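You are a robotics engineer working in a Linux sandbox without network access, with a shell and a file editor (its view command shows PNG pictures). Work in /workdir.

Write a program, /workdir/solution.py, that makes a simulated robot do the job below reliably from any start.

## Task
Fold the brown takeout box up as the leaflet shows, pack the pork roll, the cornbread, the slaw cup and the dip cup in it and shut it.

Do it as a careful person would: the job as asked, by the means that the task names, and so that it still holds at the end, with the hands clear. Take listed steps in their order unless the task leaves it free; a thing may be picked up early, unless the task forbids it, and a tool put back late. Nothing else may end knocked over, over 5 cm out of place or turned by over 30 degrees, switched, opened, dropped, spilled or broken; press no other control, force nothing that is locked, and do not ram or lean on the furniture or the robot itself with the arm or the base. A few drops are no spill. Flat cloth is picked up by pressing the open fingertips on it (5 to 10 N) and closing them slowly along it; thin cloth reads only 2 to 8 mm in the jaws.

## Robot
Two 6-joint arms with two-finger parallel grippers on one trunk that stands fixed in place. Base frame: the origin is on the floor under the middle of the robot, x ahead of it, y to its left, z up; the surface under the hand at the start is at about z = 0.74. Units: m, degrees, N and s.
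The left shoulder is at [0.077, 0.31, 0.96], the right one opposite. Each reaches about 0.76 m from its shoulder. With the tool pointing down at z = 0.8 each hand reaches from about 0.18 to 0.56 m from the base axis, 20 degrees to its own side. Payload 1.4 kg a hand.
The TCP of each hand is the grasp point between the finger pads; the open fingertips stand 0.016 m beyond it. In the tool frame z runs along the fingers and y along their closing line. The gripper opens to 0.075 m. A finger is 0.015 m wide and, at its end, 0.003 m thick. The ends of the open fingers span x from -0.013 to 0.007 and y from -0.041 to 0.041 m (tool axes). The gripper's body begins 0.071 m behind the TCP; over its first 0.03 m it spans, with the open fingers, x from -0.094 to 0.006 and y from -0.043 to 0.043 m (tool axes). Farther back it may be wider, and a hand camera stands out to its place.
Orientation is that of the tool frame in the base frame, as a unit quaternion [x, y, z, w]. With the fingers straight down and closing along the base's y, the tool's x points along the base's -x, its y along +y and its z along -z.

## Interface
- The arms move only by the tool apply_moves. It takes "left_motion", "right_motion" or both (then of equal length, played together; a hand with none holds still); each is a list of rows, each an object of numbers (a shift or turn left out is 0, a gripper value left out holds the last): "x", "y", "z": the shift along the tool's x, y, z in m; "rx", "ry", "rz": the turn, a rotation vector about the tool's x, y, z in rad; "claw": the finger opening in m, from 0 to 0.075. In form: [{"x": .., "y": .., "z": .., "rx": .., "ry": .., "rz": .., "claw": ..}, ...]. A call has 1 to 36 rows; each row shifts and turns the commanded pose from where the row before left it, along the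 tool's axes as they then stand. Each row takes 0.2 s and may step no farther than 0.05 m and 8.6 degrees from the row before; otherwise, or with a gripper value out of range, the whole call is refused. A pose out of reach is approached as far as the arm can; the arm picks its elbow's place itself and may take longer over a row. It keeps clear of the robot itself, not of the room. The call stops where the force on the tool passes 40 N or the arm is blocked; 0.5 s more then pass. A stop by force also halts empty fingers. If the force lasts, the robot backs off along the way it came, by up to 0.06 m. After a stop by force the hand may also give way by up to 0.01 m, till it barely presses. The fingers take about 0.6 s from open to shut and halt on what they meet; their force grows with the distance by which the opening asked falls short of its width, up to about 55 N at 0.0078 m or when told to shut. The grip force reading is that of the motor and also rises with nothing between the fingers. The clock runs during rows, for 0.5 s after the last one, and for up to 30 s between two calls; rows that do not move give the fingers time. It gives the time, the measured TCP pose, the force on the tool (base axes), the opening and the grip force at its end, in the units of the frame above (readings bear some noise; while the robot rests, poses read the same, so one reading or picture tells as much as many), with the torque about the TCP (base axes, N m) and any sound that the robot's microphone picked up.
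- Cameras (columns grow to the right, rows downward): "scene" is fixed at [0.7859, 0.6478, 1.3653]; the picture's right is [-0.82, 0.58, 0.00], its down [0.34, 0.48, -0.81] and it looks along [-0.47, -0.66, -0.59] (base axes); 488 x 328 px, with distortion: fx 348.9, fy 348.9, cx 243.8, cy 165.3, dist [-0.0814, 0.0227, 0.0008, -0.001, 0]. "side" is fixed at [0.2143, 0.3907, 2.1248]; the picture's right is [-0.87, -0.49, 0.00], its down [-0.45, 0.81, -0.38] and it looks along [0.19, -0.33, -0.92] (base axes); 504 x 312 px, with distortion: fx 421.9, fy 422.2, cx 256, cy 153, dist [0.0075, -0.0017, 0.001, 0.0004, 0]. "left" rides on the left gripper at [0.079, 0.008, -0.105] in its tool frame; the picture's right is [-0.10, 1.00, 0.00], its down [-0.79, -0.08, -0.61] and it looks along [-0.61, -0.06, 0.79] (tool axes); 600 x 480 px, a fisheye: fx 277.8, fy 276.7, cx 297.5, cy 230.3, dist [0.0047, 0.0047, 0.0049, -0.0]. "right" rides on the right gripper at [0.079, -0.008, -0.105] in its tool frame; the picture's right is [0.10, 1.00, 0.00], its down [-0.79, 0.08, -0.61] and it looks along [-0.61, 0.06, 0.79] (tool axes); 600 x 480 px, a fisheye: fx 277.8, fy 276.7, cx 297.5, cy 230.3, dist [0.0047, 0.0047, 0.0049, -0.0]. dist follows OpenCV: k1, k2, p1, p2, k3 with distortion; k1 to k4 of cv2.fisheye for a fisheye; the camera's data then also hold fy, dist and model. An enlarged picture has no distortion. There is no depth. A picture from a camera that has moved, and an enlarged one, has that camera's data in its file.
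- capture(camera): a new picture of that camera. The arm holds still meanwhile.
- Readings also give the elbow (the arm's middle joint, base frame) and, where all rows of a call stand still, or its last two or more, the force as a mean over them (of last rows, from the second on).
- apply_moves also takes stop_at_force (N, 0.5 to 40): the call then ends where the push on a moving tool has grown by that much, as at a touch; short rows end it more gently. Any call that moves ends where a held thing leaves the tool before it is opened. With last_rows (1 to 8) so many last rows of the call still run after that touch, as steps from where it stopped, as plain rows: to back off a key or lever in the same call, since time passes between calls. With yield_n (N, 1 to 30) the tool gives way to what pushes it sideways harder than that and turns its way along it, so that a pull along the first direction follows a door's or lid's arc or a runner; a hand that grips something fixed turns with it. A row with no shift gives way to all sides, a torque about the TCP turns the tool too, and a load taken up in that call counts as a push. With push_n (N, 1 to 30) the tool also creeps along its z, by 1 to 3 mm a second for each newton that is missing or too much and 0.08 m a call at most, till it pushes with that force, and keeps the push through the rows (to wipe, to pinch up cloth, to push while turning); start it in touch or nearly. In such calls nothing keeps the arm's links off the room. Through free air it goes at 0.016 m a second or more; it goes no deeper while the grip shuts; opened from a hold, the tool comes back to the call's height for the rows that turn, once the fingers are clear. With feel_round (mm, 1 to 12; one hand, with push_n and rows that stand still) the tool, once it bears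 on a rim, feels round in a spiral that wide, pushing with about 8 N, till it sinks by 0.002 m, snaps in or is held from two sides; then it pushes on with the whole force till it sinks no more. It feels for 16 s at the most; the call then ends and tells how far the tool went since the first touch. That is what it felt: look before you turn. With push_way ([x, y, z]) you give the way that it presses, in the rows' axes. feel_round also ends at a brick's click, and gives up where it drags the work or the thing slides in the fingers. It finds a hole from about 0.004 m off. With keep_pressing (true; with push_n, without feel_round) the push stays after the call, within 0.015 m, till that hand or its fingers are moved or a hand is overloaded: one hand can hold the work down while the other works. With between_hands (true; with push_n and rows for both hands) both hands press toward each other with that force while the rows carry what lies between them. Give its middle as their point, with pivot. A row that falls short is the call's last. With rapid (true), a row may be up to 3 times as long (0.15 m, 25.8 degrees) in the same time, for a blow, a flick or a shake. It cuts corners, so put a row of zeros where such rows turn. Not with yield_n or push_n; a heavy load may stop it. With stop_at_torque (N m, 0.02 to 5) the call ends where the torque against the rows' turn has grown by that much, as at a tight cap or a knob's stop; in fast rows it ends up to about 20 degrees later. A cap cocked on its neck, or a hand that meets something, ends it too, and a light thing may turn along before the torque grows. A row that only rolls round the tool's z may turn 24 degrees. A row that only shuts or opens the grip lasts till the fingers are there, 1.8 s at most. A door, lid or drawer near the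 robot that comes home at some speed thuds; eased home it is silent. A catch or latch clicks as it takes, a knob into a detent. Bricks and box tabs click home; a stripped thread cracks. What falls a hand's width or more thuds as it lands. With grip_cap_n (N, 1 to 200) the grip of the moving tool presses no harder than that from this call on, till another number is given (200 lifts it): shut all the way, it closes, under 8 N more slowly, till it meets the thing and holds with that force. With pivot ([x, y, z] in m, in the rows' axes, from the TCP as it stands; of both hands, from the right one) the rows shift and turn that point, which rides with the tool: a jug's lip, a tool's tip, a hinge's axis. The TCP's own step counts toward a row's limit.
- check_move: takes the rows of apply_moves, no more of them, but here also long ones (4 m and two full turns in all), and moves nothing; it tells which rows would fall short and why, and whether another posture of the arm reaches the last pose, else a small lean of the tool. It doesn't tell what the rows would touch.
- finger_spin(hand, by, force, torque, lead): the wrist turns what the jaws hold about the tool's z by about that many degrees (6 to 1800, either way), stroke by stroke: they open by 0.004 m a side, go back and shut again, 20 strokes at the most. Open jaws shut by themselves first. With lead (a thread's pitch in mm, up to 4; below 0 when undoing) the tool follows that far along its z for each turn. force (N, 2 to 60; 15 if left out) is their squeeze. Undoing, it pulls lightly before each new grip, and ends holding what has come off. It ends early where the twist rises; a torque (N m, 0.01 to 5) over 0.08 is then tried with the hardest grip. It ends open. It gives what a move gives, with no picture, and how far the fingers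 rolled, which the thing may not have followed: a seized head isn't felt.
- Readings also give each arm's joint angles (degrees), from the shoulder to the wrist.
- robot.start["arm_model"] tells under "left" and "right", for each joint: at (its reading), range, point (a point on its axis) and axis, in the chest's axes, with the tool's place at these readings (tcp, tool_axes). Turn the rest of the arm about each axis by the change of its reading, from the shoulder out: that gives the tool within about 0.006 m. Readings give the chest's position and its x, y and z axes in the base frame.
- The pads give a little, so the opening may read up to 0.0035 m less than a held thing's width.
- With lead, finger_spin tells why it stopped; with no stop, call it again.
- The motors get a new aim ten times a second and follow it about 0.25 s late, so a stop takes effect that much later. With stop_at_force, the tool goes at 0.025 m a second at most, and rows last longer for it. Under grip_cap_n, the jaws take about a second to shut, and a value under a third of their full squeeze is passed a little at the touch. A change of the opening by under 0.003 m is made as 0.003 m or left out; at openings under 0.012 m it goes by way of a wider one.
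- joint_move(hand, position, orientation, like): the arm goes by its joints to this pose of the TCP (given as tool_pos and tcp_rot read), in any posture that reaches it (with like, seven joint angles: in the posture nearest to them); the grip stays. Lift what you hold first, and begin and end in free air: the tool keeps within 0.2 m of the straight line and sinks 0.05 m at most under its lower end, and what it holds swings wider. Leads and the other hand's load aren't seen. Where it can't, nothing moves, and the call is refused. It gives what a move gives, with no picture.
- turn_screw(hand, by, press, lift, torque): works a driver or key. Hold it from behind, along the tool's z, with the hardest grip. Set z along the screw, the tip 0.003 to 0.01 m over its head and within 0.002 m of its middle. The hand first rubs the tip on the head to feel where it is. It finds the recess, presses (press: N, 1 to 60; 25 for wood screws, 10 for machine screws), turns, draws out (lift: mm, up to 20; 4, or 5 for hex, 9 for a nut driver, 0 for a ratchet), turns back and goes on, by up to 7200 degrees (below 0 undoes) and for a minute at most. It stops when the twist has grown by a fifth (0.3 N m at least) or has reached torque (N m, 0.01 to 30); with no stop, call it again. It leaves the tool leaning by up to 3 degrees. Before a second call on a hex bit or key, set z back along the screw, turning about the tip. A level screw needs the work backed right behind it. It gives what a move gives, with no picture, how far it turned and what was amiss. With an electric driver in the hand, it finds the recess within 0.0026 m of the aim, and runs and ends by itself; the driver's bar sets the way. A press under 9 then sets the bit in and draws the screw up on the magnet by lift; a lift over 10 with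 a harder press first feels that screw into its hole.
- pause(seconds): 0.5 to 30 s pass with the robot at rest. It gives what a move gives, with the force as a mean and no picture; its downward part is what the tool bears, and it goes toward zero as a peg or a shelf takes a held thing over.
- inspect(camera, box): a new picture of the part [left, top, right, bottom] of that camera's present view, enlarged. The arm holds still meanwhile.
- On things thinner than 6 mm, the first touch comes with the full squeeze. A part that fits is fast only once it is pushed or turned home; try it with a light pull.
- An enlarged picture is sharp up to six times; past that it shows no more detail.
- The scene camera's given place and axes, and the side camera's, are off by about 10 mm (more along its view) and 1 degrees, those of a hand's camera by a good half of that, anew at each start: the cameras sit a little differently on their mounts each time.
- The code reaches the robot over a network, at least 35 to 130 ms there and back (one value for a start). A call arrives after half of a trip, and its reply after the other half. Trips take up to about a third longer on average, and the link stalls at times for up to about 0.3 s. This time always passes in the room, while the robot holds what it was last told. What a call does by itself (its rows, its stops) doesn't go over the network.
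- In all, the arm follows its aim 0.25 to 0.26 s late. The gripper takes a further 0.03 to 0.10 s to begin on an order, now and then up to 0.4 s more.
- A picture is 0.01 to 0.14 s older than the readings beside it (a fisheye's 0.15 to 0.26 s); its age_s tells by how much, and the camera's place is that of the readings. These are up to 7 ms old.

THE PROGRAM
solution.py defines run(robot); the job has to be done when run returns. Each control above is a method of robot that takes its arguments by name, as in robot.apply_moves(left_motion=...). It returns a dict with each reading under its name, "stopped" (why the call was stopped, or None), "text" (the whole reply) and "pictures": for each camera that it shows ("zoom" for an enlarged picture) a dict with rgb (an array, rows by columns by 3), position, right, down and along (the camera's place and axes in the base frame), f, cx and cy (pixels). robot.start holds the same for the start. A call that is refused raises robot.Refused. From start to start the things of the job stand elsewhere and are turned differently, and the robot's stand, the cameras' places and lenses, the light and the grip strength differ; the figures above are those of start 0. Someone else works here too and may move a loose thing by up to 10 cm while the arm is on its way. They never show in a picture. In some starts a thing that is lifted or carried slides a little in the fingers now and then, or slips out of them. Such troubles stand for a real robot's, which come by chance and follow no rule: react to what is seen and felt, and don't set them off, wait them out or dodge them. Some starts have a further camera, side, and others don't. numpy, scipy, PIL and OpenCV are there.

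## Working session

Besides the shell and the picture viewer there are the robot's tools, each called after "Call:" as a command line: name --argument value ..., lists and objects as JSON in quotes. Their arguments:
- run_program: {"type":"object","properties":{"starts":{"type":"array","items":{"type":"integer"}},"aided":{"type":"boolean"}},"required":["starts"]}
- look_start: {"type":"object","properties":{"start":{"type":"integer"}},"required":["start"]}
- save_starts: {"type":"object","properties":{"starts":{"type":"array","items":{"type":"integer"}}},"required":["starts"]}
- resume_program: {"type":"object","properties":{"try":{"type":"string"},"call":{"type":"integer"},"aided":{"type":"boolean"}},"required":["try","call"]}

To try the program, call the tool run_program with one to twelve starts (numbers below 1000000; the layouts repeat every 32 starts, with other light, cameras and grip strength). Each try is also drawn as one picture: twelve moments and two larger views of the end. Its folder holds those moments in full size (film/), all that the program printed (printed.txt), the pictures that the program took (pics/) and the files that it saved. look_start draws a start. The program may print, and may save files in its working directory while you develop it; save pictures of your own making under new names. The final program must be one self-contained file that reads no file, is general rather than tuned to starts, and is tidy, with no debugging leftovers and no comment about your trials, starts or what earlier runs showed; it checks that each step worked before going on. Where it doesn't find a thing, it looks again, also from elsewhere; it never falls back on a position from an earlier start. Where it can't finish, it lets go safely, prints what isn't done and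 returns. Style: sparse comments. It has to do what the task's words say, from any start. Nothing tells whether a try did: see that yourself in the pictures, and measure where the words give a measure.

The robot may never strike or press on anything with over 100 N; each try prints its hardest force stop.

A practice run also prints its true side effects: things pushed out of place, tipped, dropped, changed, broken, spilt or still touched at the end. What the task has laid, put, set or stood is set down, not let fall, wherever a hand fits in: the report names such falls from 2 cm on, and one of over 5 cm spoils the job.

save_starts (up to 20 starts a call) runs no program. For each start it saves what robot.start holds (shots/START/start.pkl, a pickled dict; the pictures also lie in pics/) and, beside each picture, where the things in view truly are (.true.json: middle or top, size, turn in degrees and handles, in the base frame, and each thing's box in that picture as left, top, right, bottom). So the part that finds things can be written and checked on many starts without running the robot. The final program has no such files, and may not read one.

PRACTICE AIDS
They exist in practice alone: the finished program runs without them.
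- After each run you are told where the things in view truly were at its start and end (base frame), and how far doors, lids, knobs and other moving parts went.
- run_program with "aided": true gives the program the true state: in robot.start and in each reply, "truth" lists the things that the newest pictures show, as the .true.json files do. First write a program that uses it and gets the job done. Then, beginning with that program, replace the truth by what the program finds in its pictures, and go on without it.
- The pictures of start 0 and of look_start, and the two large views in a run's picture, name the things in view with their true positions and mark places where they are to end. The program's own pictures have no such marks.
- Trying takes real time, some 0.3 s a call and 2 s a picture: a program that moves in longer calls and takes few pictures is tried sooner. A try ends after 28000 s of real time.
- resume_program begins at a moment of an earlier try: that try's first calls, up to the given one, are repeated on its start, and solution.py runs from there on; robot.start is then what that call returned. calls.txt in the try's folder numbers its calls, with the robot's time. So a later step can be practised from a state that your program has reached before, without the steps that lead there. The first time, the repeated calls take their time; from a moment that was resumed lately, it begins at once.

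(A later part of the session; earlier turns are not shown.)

```bash
cd /workdir; ls; ls src dev; wc -l src/*.py; cat src/a_core.py src/b_model.py
```

```text
blank.png
dev
f26.err
f4.err
fmap.py
fmap26.txt
fmap4.txt
found.pkl
geo.py
last.sh
lay.py
lay2.py
layouts.pkl
lock
log.txt
m.png
m2.png
mk.sh
mont.py
obs.pkl
old
ov.py
pics
res.sh
runs
shots
solution.py
src
src_bak1
src_bak2
start0
t.py
t2.py
t3.py
t4.py
tools
tp.py
tv.py
dev:
act.py
act_old.py
cal.py
cam.py
core.py
dbg.py
do.py
food.py
front.py
lib0.py
lib1.py
model.py
plan.py
vis.py
x1.py

src:
a_core.py
b_model.py
c_see.py
d_arm.py
e_plan.py
f_cell.py
g_hands.py
h_job.py
   163 src/a_core.py
   352 src/b_model.py
   334 src/c_see.py
   218 src/d_arm.py
   701 src/e_plan.py
   192 src/f_cell.py
   397 src/g_hands.py
   198 src/h_job.py
  2555 total
import copy
import re
from collections import namedtuple

import cv2
import numpy as np
from scipy.optimize import least_squares
from scipy.spatial.transform import Rotation as Rot

TABLE = 0.74
CARD = 0.003
WIDE = 0.075
UP = np.array([0.0, 0.0, 1.0])
ZERO = np.zeros(3)
TIP = np.array([0.0, 0.0, 0.016])
WRIST = np.array([0.0447, 0.0, 0.182])
UPPER, FORE, HAND = 0.264, 0.2522, 0.074
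GAINS = np.array([80.0, 80, 80, 10, 10, 10])
LIMITS = np.array([[-148, -88, 16, -88, -88, -118], [173, 118, 175, 88, 88, 118]])
SIDE = {'left': 1, 'right': -1}
RANDOM = np.random.default_rng(1)


class Failed(Exception):
    pass


def vec(*v):
    return np.array(v, float)


def combos(*axes):
    return [a.ravel() for a in np.meshgrid(*axes)]


def norm(v):
    return np.linalg.norm(v, axis=-1)


def unit(v):
    v = np.asarray(v, float)
    return v / np.maximum(norm(v), 1e-12)[..., None]


def capped(v, most):
    return v * min(1.0, most / max(norm(v), 1e-9))


def expm(v):
    return cv2.Rodrigues(np.asarray(v, float))[0]


def logm(R):
    return Rot.from_matrix(R).as_rotvec()


def sind(a):
    return np.sin(np.radians(a))


def cosd(a):
    return np.cos(np.radians(a))


def about(k, a):
    R = np.zeros(np.shape(a) + (3, 3))
    i, j = (k + 1) % 3, (k + 2) % 3
    R[..., k, k] = 1
    R[..., i, i] = R[..., j, j] = cosd(a)
    R[..., j, i] = sind(a)
    R[..., i, j] = -R[..., j, i]
    return R


def rx(a):
    return about(0, a)


def ry(a):
    return about(1, a)


def rz(a):
    return about(2, a)


def hor(az):
    return rz(az)[..., 0]


def lean(az, tilt):
    """Direction that is tilted from straight down toward the azimuth."""
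    return (rz(az) @ ry(180 - np.asarray(tilt)))[..., 2]


def frame(z, x):
    """Tool axes from the fingers' direction and the camera's side."""
    z = unit(z)
    y = unit(np.cross(z, x))
    return np.stack([np.cross(y, z), y, z + 0 * y], -1)


def azimuth(v):
    return np.degrees(np.arctan2(v[..., 1], v[..., 0]))


def wrap(a):
    return (a + 180) % 360 - 180


def shoulder(name):
    return vec(0.06, 0.3 * SIDE[name], 0.96)


def ik(name, tip, R):
    """Joint angles for fingertip poses, and the reach left over."""
    w = tip - R @ WRIST - shoulder(name)
    a = azimuth(w)
    L = rz(-a) @ R
    yaw = np.degrees(np.arcsin(np.clip(L[..., 1, 2], -1, 1)))
    pitch = np.degrees(np.arctan2(L[..., 0, 2], L[..., 2, 2])) % 360
    r = norm(w[..., :2]) - 0.02 - HAND * sind(pitch)
    h = w[..., 2] - HAND * cosd(pitch)
    d = np.hypot(r, h)
    el = np.arccos(np.clip((d * d - UPPER ** 2 - FORE ** 2) / (2 * UPPER * FORE), -1, 1))
    sh = np.degrees(np.arctan2(r, h) - np.arctan2(FORE * np.sin(el), UPPER + FORE * np.cos(el)))
    el = np.degrees(el) + 13.76
    roll = azimuth((rx(yaw) @ ry(-pitch) @ L)[..., 0])
    return np.stack([a, sh, el, pitch - sh - el, yaw, roll], -1), UPPER + FORE - d


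def links(name, q):
    """Shoulder, elbow, wrist joints and fingertip, and the tool's axes."""
    a, sh, el, bend, yaw, roll = np.moveaxis(q, -1, 0)
    A = rz(a)
    pts = [shoulder(name) + A[..., 0] * 0.02]
    for length, angle in ((UPPER, sh), (FORE, sh + el - 13.76), (HAND, sh + el + bend)):
        pts.append(pts[-1] + (A @ ry(angle))[..., 2] * length)
    R = A @ ry(sh + el + bend) @ rx(-yaw) @ rz(roll)
    return pts + [pts[-1] + R @ WRIST], R


def fk(name, q):
    pts, R = links(name, q)
    return pts[-1], R


def jacobian(name, q):
    """Fingertip shift and turn for each joint's turn."""
    pts, R = links(name, q)
    A = rz(q[..., 0])
    axes = [A[..., 2], A[..., 1], A[..., 1], A[..., 1], -(A @ ry(q[..., 1:4].sum(-1)))[..., 0], R[..., 2]]
    points = [shoulder(name), *pts[:4], pts[3]]
    return np.stack([np.concatenate([np.cross(a, pts[4] - p), a], -1) for a, p in zip(axes, points)], -1)


def loaded(name, q, force):
    """The angles that the soft joints must be asked for to push with this force."""
    return q + np.degrees(force @ jacobian(name, q)[..., :3, :] / GAINS)


def slack(q):
    return np.minimum(q - LIMITS[0], LIMITS[1] - q).min(-1)


def mirrored(points):
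    return [(-x, y) for x, y in points[::-1]]


def both_halves(points):
    return points + mirrored(points)


def make_panels():
    """Parent, hinge point, way out from the hinge and outline of each panel on the flat blank."""
    ear = [(104.8, 88.3), (152.5, 88.3), (152.5, 128), (142.3, 147.7), (104.8, 147.7)]
    wing = [(97, 150.7), (106, 152.4), (115, 158.7), (124, 169), (133, 182.7), (141.5, 200.4), (141.5, 293), (97, 310)]
    side = [(101.6, -88.8), (154.4, -88.8), (154.4, 88.8), (101.6, 88.8)]
    table = {
        'base': (None, (0, 0), (0, 1), both_halves([(101.6, -91.5), (101.6, 91.8)])),
        'front': ('base', (0, -91.5), (0, -1), both_halves([(102.6, -144.6), (102.6, -91.5)])),
        'top': ('front', (0, -144.6), (0, -1), both_halves([(99, -151.3), (99, -144.6)])),
        'inner': ('top', (0, -151.3), (0, -1), both_halves([(95.9, -202), (98.7, -151.3)])),
        'back': ('base', (0, 91.8), (0, 1), both_halves([(101.1, 91.8), (101.1, 144.7)])),
        'lid': ('back', (0, 144.7), (0, 1), both_halves([(97.2, 144.7), (97.2, 317.6)])),
        'flap': ('lid', (0, 317.6), (0, 1), both_halves([(91.5, 317.6), (80, 362)])),
    }
    for name, s, turn in (('near', 1, list), ('far', -1, mirrored)):
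        table[name] = 'base', (s * 101.6, 0), (s, 0), turn(side)
        table[name + ' back ear'] = name, (s * 128.6, 88.3), (0, 1), turn(ear)
        table[name + ' front ear'] = name, (s * 128.6, -88.3), (0, -1), turn([(x, -y) for x, y in ear[::-1]])
        table[name + ' wing'] = 'lid', (s * 97, 247), (s, 0), turn(wing)
    return {name: (parent, vec(*hinge, 0) / 1000, vec(*out, 0), np.c_[outline, np.zeros(len(outline))] / 1000)
            for name, (parent, hinge, out, outline) in table.items()}


PANELS = make_panels()


def rim_of(outline, gap):
    """Points along a convex outline that runs anticlockwise, and the ways out from them."""
    points, ways = [], []
    for a, b in zip(outline, np.roll(outline, -1, 0)):
        count = int(round(norm(b - a) / gap))
        points += [a + (b - a) * (k + 0.5) / count for k in range(count)]
        ways += [np.cross(unit(b - a), UP)] * count
    return np.array(points), np.array(ways)


def sides_of(outline):
    """Rows (a, b, c) for which a x + b y + c is the distance outside each side."""
    ways = np.cross(unit(np.roll(outline, -1, 0) - outline), UP)
    return np.resize(np.c_[ways[:, :2], -(ways * outline).sum(1)], (8, 3))


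def lineage(name):
    return [name] + lineage(PANELS[name][0]) if PANELS[name][0] else []


NAMES = list(PANELS)
SIDES = np.array([sides_of(panel[3]) for panel in PANELS.values()])
CARRIES = np.array([[hinge in lineage(name) for hinge in NAMES] for name in NAMES])
RIMS = [rim_of(panel[3], 0.009) for panel in PANELS.values()]
RIM, RIM_OUT = (np.concatenate(part) for part in zip(*RIMS))
OWNER = np.repeat(np.arange(len(NAMES)), [len(rim[0]) for rim in RIMS])
CUT = (np.einsum('psk,nk->nps', SIDES, RIM + RIM_OUT * 0.0004 + UP).max(-1) > 0).all(1)


def across(P, eye, along, out):
    """Ways out from edges, square to them and to the lines of sight."""
    N = unit(np.cross(along, P - eye))
    return N * np.sign((N * out).sum(-1))[:, None]


class Placed:
    """Something that stands on the table."""

    floor = TABLE

    def __init__(self, x, y, yaw):
        self.set(x, y, yaw)

    def set(self, x, y, yaw):
        self.c, self.yaw, self.R = vec(x, y, self.floor), yaw, rz(yaw)

    @property
    def pose(self):
        return vec(*self.c[:2], self.yaw)

    def w(self, *p):
        return self.c + np.array(p[0] if len(p) == 1 else p, float) @ self.R.T

    def b(self, p):
        return (p - self.c) @ self.R


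class Box(Placed):
    tint = 'card'

    def __init__(self, x, y, yaw, angles=None):
        super().__init__(x, y, yaw)
        self.angles = dict.fromkeys(PANELS, 0.0) | (angles or {})

    def bent(self, angles):
        return Box(*self.pose, self.angles | angles)

    def moved(self, pose):
        return Box(*pose, self.angles)

    def place(self, name, above=None):
        """Turn and shift that carry the panel from the flat blank to where it is."""
        parent, hinge, out, _ = PANELS[name]
        if parent is None:
            return self.R, self.c + UP * CARD / 2
        R, t = above or self.place(parent)
        turned = R @ expm(vec(out[1], -out[0], 0) * np.radians(self.angles[name]))
        return turned, t + (R - turned) @ hinge

    def places(self):
        found = {}
        for name, panel in PANELS.items():
            found[name] = self.place(name, found.get(panel[0]))
        return [np.array(part) for part in zip(*found.values())]

    def hinge(self, name):
        """Middle of the hinge, and the panel's axes: out from the hinge, along it, off the inner face."""
        R, t = self.place(name)
        _, hinge, out, _ = PANELS[name]
        return t + R @ hinge, R @ np.array([out, (-out[1], out[0], 0), UP]).T

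    def slab(self, name, place=None):
        R, t = place or self.place(name)
        outline = PANELS[name][3]
        low, high = outline.min(0), outline.max(0)
        return t + R @ (low + high) / 2, R, (high - low + UP * CARD) / 2

    def slabs(self, skip=()):
        """The panels that stand up from the table."""
        slabs = [self.slab(name, place) for name, place in zip(NAMES, zip(*self.places())) if name not in skip]
        return [s for s in slabs if s[0][2] > TABLE + CARD]

    def shape(self):
        return [self.slab(name, place) for name, place in zip(NAMES, zip(*self.places()))]

    def rim(self):
        R, t = self.places()
        return np.einsum('nij,nj->ni', R[OWNER], RIM) + t[OWNER]

    def edges(self, eye, picked=slice(None)):
        """The panels' outlines as seen from there: points, ways out, and whether card lies before or behind them."""
        R, t = self.places()
        rim, rim_out, owner = RIM[picked], RIM_OUT[picked], OWNER[picked]
        local = np.einsum('pji,pj->pi', R, eye - t)
        sight = local[owner] - rim
        face = np.sign(sight[:, 2]) * -np.sign((sight * rim_out).sum(1))
        out, up = np.einsum('nij,nj->ni', R[owner], rim_out), R[owner, :, 2]
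        P = np.einsum('nij,nj->ni', R[owner], rim) + t[owner] + up * face[:, None] * CARD / 2
        N = across(P, eye, np.cross(up, out), out + up * face[:, None])
        rays = (P + N * 0.003 - eye) @ R
        depth = -local[:, None, 2] / (rays[..., 2] + 1e-12)
        hit = ((local[:, None] + rays * depth[..., None] + UP) @ SIDES.transpose(0, 2, 1)).max(-1) < 0.001
        hit[owner, np.arange(len(owner))] = False
        return P, N, (hit & (depth < 0.992)).any(0), hit.any(0)

    def contour(self, eye):
        P, N, _, backed = self.edges(eye)
        return P[~backed], N[~backed], OWNER[~backed]

    def marks(self, eye, gap):
        """Tints, the points where they should show or not, and the weights of these."""
        P, N, _ = self.contour(eye if self.slabs() else self.c + 100 * UP)
        P, N = (a[::len(a) // (30 if gap > 0.03 else 60) + 1] for a in (P, N))
        N = N * gap * np.resize([0.5, 1.4, 0.9], (len(N), 1))
        return [('card', P - N, 1.2), ('card', P + N, -0.8)]


class Leaflet(Placed):
    FOOT, HALF, HEIGHT, TILT = vec(0, -0.0965, 0.002), 0.21, 0.297, rx(62.5)
    DRAWINGS = (-0.098, 0.052, 0.025), (0.102, 0.045, 0.022), (0.152, 0.143, 0.015), (-0.148, 0.222, 0.01)

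    def sheet(self, u, v):
        return self.w(self.FOOT + np.stack(np.broadcast_arrays(u, v, 0), -1) @ self.TILT.T)

    def slabs(self):
        sheet = self.sheet(0, self.HEIGHT / 2), self.R @ self.TILT, vec(self.HALF + 0.01, self.HEIGHT / 2 + 0.01, 0.012)
        return [sheet, (self.w(0, 0.01, 0.01), self.R, vec(self.HALF, 0.095, 0.01))]

    def marks(self, eye, gap):
        def border(out, top):
            u, v = np.linspace(-0.19, 0.19, 10), np.linspace(0.02, top, 5)
            return np.r_[self.sheet(u, -out), self.sheet(self.HALF + out, v), self.sheet(-self.HALF - out, v)]

        brown = [self.sheet(u + r * cosd(a), v + r * sind(a)) for u, v, r in self.DRAWINGS for a in (45, 135, 225, 315)]
        white = self.sheet(*np.meshgrid((-0.18, -0.02, 0.04, 0.17), (0.03, 0.07))).reshape(-1, 3)
        return [('paper', np.r_[border(-min(gap, 0.015), 0.28), white], 1), ('paper', border(gap, 0.1), -0.7), ('card', np.array(brown), 1.5)]


class Food(Placed):
    KINDS = {'pork roll': ('card', 0.125, 0.052, 0.038), 'cornbread': ('yellow', 0.052, 0.052, 0.034),
             'slaw cup': ('green', 0.056, 0.056, 0.04), 'dip cup': ('red', 0.05, 0.05, 0.032)}

    def __init__(self, name, x, y, yaw, floor=TABLE):
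        self.name, self.floor, self.tint, self.size = name, floor, self.KINDS[name][0], vec(*self.KINDS[name][1:])
        self.round, self.long = 'cup' in name, name == 'pork roll'
        self.wide, self.loose = min(WIDE, self.size[1] + 0.022), self.size[1] + 0.009
        super().__init__(x, y, yaw)

    def slabs(self):
        middle, half = self.c + UP * self.size[2] / 2, self.size / 2
        return [(middle, rz(a), half * [0.98, 0.55, 1]) for a in (0, 60, 120)] if self.round else [(middle, self.R, half)]

    def balls(self):
        spots = self.w(np.outer((-0.037, 0, 0.037) if self.long else (0,), (1, 0, 0)) + UP * 0.02)
        return spots, np.full(len(spots), self.size[1] / 2 + 0.005 * (not self.round))

    def turns(self):
        """Turns after which it looks the same."""
        return np.arange(0, 360, 15 if self.round else 180 if self.long else 90)

    def grips(self):
        """Fingertip places and tool axes in its own frame, for each turn and each kind of grip, and the drawbacks of the kinds."""
        alongs = (0, -0.02, 0.02, -0.04, 0.04) if self.long else (0, -0.006) if self.round else (0, -0.012, -0.022)
        pitch, side, along = combos(np.arange(-30, 56, 6.0), (0, -10, 10, -20, 20), alongs)
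        Rs = rx(side) @ ry(-pitch) @ frame(-UP, vec(-1, 0, 0))
        low = 0.008 + lowest(Rs, self.size[1] + 0.012)
        depth = np.clip(self.size[2] * 0.55 - low, 0.004, 0.01)
        tips = np.c_[along, 0 * along, np.maximum(low, self.size[2] * 0.3)] + Rs[..., 2] * [1, 1, 0] * depth[:, None]
        flaws = np.abs(pitch) / 250 + np.abs(side) / 50 + np.abs(along) * (15 if self.long else 30)
        return tips @ rz(-self.turns()), rz(self.turns())[:, None] @ Rs, flaws

    def corners(self):
        """Corners of its coloured part: the whole of it, or the pork roll's label."""
        x, y, top = self.size * [0.5, 0.5, 1]
        if self.round:
            return np.concatenate([hor(np.arange(0, 360, 15)) * x * r + UP * z for r, z in ((1, top - 0.001), (1, top - 0.003), (0.8, 0))])
        ends = [(0.0255, 0.0105, top)] if self.long else [(x - a, y - b, z) for z in (0.002, top - 0.002) for a, b in ((0.003, 0.0005), (0.0005, 0.003))]
        return np.array([(i * a, j * b, z) for a, b, z in ends for i in (1, -1) for j in (1, -1)])

    def marks(self, eye, gap):
        P = self.w(self.corners())
        Q = (P - eye) @ frame(P.mean(0) - eye, vec(1, 0.3, 0))
        Q = np.float32(Q[:, :2] / Q[:, 2:] * norm(eye - self.c) * 1000)
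        hull = cv2.convexHull(Q, returnPoints=False)[:, 0]
        hull = np.r_[hull, hull[0]]
        done = np.r_[0, np.cumsum(norm(np.diff(Q[hull], axis=0)))]
        A, B = (np.stack([np.interp((np.arange(36) + share) / 36 * done[-1], done, v) for v in P[hull].T], 1) for share in (0.45, 0.55))
        N = across(A, eye, B - A, A - P.mean(0)) * np.resize([0.5, 1.4, 0.9], (36, 1))
        inside, outside = A - N * min(gap, 0.005), A + N * gap
        if self.long:
            foil = self.w([(x, y, self.size[2]) for x in (-0.05, -0.038, 0.038, 0.05) for y in (-0.012, 0, 0.012)])
            return [('card', inside, 1.2), ('card', outside, -0.8), ('paper', foil, 0.8), ('card', foil, -0.8)]
        if self.round:
            return [((self.tint, 'paper'), inside, 1), ((self.tint, 'paper'), outside, -0.8), (self.tint, inside, 0.3)]
        return [('card', inside, 0.8), ('card', outside, -0.5), ('yellow', inside, 0.4), ('yellow', outside, -0.4)]


class Table:
    def __init__(self, yaw, reaches):
        self.yaw, self.outs, self.reaches = yaw, hor(yaw + np.arange(0, 360, 90)), reaches

    def bear(self, P):
        """Puts the edges that weren't seen just beyond these points, which are known to lie on the table."""
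        least = (P @ self.outs.T).max(0)
        self.reaches = np.where(self.reaches > least - 0.02, self.reaches, least + 0.03)

    def inside(self, P):
        """How far the points lie within the table's edges."""
        return (self.reaches - P @ self.outs.T).min(-1)


def span(name):
    _, hinge, out, outline = PANELS[name]
    return ((outline - hinge) @ out).max() + (span('inner') if name == 'top' else 0)


def hand_balls(width):
    """Balls that fill the hand, in the tool's axes from the fingertip; the tips come first."""
    balls = []
    for depth, count in ((2, 2), (8, 3), (15, 3), (23, 4), (32, 4), (43, 4), (55, 4), (68, 4)):
        r = max(1.5, np.interp(depth, (0, 28, 68), (2, 6.5, 23.5)) / 2)
        for x in np.linspace(6 - r, -7 - 0.93 * depth + r, count):
            balls += [(x, s * (width * 500 + r), -depth, r) for s in (1, -1)]
    balls += [(x, y, -88, 15) for x in (-8, -32, -56, -82) for y in (-30, 0, 30)]
    balls += [(-45, 0, -125, 32), (-45, 0, -165, 30), (-82, 0, -116, 17), (85, 0, -132, 20)] + [(x, 0, -134, 8) for x in (5, 25, 45)]
    return np.array(balls) / 1000


WRIST_BALLS = np.array([(-70, 0, 78, 33), (-70, 0, 55, 31), (-25, 0, 66, 32), (-3, 0, 10, 47)]) / 1000
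FOREARM_BALLS = np.array([(0, 0, -42, 40), (0, 0, -100, 35), (0, 0, -150, 38), (0, 0, -195, 48), (10, 0, -240, 70)]) / 1000


FINGERS = 56


def body(name, q, width=0.0):
    pts, R = links(name, q)
    swing, slope = rz(q[..., 0]), q[..., 1] + q[..., 2]
    parts = (pts[4], R, hand_balls(width)), (pts[2], swing @ ry(slope + q[..., 3]), WRIST_BALLS), (pts[2], swing @ ry(slope), FOREARM_BALLS)
    centres = [p[..., None, :] + balls[:, :3] @ np.swapaxes(axes, -1, -2) for p, axes, balls in parts]
    return np.concatenate(centres, -2).astype(np.float32), np.concatenate([balls[:, 3] for _, _, balls in parts]).astype(np.float32)


def coarse(centres, radii):
    keep = (radii > 0.0075) | (np.arange(len(radii)) < 2)
    return centres[..., keep, :], radii[keep]


def bulk(centres, radii):
    keep = np.nonzero(radii > 0.0195)[0]
    return centres[..., keep, :], radii[keep]


def slab_gap(centres, radii, slabs):
    flat = centres.reshape(-1, 3).T
    gap = np.ones(flat.shape[1], np.float32)
    for middle, R, half in slabs:
        d = np.abs(np.float32(R.T) @ flat - np.float32(middle @ R)[:, None]) - np.float32(half)[:, None]
        gap = np.minimum(gap, np.sqrt((np.maximum(d, 0) ** 2).sum(0)) + np.minimum(d.max(0), 0))
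    return (gap.reshape(centres.shape[:-1]) - radii).min(-1)


def ball_gap(centres, radii, others, other_radii):
    flat = centres.reshape(-1, 3)
    pairs = (-2 * others) @ flat.T
    pairs += (others ** 2).sum(1)[:, None] + np.float32(1e-6)
    pairs += (flat ** 2).sum(1)
    np.sqrt(np.abs(pairs, out=pairs), out=pairs)
    pairs -= other_radii[:, None]
    return (pairs.min(0).reshape(centres.shape[:-1]) - radii).min(-1)


def jut(R, way, width=0.0):
    """How far the chisel-shaped tips stand out that way from the point between them."""
    d = way @ R
    return np.maximum(0.006 * d[..., 0], -0.007 * d[..., 0]) + (width / 2 + 0.002) * np.abs(d[..., 1])


def lowest(R, width=0.0):
    return jut(R, -UP, width)


TRUNK = [(vec(*middle), np.eye(3), vec(*half)) for middle, half in (
    ((0.03, 0, 0.826), (0.134, 0.435, 0.035)), ((0, 0, 0.9), (0.14, 0.12, 0.06)),
    ((0.06, 0.3, 0.94), (0.055, 0.05, 0.1)), ((0.06, -0.3, 0.94), (0.055, 0.05, 0.1)))]


RAIL = np.array([(x, y, z, 16) for x, z in ((-5, -92), (-12, -110)) for y in (-60, -40, -20, 0, 20, 40, 60)]) / 1000


def screen(name, q, width):
    """Balls that cover all of the arm that a camera may see."""
    centres, radii = body(name, q, width)
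    pts, R = links(name, q)
    rail, upper = pts[4][..., None, :] + RAIL[:, :3] @ np.swapaxes(R, -1, -2), np.linspace(pts[0], pts[1], 7, axis=-2)
    return np.concatenate([centres, rail, upper], -2), np.concatenate([radii, RAIL[:, 3], np.full(7, 0.05)])
```

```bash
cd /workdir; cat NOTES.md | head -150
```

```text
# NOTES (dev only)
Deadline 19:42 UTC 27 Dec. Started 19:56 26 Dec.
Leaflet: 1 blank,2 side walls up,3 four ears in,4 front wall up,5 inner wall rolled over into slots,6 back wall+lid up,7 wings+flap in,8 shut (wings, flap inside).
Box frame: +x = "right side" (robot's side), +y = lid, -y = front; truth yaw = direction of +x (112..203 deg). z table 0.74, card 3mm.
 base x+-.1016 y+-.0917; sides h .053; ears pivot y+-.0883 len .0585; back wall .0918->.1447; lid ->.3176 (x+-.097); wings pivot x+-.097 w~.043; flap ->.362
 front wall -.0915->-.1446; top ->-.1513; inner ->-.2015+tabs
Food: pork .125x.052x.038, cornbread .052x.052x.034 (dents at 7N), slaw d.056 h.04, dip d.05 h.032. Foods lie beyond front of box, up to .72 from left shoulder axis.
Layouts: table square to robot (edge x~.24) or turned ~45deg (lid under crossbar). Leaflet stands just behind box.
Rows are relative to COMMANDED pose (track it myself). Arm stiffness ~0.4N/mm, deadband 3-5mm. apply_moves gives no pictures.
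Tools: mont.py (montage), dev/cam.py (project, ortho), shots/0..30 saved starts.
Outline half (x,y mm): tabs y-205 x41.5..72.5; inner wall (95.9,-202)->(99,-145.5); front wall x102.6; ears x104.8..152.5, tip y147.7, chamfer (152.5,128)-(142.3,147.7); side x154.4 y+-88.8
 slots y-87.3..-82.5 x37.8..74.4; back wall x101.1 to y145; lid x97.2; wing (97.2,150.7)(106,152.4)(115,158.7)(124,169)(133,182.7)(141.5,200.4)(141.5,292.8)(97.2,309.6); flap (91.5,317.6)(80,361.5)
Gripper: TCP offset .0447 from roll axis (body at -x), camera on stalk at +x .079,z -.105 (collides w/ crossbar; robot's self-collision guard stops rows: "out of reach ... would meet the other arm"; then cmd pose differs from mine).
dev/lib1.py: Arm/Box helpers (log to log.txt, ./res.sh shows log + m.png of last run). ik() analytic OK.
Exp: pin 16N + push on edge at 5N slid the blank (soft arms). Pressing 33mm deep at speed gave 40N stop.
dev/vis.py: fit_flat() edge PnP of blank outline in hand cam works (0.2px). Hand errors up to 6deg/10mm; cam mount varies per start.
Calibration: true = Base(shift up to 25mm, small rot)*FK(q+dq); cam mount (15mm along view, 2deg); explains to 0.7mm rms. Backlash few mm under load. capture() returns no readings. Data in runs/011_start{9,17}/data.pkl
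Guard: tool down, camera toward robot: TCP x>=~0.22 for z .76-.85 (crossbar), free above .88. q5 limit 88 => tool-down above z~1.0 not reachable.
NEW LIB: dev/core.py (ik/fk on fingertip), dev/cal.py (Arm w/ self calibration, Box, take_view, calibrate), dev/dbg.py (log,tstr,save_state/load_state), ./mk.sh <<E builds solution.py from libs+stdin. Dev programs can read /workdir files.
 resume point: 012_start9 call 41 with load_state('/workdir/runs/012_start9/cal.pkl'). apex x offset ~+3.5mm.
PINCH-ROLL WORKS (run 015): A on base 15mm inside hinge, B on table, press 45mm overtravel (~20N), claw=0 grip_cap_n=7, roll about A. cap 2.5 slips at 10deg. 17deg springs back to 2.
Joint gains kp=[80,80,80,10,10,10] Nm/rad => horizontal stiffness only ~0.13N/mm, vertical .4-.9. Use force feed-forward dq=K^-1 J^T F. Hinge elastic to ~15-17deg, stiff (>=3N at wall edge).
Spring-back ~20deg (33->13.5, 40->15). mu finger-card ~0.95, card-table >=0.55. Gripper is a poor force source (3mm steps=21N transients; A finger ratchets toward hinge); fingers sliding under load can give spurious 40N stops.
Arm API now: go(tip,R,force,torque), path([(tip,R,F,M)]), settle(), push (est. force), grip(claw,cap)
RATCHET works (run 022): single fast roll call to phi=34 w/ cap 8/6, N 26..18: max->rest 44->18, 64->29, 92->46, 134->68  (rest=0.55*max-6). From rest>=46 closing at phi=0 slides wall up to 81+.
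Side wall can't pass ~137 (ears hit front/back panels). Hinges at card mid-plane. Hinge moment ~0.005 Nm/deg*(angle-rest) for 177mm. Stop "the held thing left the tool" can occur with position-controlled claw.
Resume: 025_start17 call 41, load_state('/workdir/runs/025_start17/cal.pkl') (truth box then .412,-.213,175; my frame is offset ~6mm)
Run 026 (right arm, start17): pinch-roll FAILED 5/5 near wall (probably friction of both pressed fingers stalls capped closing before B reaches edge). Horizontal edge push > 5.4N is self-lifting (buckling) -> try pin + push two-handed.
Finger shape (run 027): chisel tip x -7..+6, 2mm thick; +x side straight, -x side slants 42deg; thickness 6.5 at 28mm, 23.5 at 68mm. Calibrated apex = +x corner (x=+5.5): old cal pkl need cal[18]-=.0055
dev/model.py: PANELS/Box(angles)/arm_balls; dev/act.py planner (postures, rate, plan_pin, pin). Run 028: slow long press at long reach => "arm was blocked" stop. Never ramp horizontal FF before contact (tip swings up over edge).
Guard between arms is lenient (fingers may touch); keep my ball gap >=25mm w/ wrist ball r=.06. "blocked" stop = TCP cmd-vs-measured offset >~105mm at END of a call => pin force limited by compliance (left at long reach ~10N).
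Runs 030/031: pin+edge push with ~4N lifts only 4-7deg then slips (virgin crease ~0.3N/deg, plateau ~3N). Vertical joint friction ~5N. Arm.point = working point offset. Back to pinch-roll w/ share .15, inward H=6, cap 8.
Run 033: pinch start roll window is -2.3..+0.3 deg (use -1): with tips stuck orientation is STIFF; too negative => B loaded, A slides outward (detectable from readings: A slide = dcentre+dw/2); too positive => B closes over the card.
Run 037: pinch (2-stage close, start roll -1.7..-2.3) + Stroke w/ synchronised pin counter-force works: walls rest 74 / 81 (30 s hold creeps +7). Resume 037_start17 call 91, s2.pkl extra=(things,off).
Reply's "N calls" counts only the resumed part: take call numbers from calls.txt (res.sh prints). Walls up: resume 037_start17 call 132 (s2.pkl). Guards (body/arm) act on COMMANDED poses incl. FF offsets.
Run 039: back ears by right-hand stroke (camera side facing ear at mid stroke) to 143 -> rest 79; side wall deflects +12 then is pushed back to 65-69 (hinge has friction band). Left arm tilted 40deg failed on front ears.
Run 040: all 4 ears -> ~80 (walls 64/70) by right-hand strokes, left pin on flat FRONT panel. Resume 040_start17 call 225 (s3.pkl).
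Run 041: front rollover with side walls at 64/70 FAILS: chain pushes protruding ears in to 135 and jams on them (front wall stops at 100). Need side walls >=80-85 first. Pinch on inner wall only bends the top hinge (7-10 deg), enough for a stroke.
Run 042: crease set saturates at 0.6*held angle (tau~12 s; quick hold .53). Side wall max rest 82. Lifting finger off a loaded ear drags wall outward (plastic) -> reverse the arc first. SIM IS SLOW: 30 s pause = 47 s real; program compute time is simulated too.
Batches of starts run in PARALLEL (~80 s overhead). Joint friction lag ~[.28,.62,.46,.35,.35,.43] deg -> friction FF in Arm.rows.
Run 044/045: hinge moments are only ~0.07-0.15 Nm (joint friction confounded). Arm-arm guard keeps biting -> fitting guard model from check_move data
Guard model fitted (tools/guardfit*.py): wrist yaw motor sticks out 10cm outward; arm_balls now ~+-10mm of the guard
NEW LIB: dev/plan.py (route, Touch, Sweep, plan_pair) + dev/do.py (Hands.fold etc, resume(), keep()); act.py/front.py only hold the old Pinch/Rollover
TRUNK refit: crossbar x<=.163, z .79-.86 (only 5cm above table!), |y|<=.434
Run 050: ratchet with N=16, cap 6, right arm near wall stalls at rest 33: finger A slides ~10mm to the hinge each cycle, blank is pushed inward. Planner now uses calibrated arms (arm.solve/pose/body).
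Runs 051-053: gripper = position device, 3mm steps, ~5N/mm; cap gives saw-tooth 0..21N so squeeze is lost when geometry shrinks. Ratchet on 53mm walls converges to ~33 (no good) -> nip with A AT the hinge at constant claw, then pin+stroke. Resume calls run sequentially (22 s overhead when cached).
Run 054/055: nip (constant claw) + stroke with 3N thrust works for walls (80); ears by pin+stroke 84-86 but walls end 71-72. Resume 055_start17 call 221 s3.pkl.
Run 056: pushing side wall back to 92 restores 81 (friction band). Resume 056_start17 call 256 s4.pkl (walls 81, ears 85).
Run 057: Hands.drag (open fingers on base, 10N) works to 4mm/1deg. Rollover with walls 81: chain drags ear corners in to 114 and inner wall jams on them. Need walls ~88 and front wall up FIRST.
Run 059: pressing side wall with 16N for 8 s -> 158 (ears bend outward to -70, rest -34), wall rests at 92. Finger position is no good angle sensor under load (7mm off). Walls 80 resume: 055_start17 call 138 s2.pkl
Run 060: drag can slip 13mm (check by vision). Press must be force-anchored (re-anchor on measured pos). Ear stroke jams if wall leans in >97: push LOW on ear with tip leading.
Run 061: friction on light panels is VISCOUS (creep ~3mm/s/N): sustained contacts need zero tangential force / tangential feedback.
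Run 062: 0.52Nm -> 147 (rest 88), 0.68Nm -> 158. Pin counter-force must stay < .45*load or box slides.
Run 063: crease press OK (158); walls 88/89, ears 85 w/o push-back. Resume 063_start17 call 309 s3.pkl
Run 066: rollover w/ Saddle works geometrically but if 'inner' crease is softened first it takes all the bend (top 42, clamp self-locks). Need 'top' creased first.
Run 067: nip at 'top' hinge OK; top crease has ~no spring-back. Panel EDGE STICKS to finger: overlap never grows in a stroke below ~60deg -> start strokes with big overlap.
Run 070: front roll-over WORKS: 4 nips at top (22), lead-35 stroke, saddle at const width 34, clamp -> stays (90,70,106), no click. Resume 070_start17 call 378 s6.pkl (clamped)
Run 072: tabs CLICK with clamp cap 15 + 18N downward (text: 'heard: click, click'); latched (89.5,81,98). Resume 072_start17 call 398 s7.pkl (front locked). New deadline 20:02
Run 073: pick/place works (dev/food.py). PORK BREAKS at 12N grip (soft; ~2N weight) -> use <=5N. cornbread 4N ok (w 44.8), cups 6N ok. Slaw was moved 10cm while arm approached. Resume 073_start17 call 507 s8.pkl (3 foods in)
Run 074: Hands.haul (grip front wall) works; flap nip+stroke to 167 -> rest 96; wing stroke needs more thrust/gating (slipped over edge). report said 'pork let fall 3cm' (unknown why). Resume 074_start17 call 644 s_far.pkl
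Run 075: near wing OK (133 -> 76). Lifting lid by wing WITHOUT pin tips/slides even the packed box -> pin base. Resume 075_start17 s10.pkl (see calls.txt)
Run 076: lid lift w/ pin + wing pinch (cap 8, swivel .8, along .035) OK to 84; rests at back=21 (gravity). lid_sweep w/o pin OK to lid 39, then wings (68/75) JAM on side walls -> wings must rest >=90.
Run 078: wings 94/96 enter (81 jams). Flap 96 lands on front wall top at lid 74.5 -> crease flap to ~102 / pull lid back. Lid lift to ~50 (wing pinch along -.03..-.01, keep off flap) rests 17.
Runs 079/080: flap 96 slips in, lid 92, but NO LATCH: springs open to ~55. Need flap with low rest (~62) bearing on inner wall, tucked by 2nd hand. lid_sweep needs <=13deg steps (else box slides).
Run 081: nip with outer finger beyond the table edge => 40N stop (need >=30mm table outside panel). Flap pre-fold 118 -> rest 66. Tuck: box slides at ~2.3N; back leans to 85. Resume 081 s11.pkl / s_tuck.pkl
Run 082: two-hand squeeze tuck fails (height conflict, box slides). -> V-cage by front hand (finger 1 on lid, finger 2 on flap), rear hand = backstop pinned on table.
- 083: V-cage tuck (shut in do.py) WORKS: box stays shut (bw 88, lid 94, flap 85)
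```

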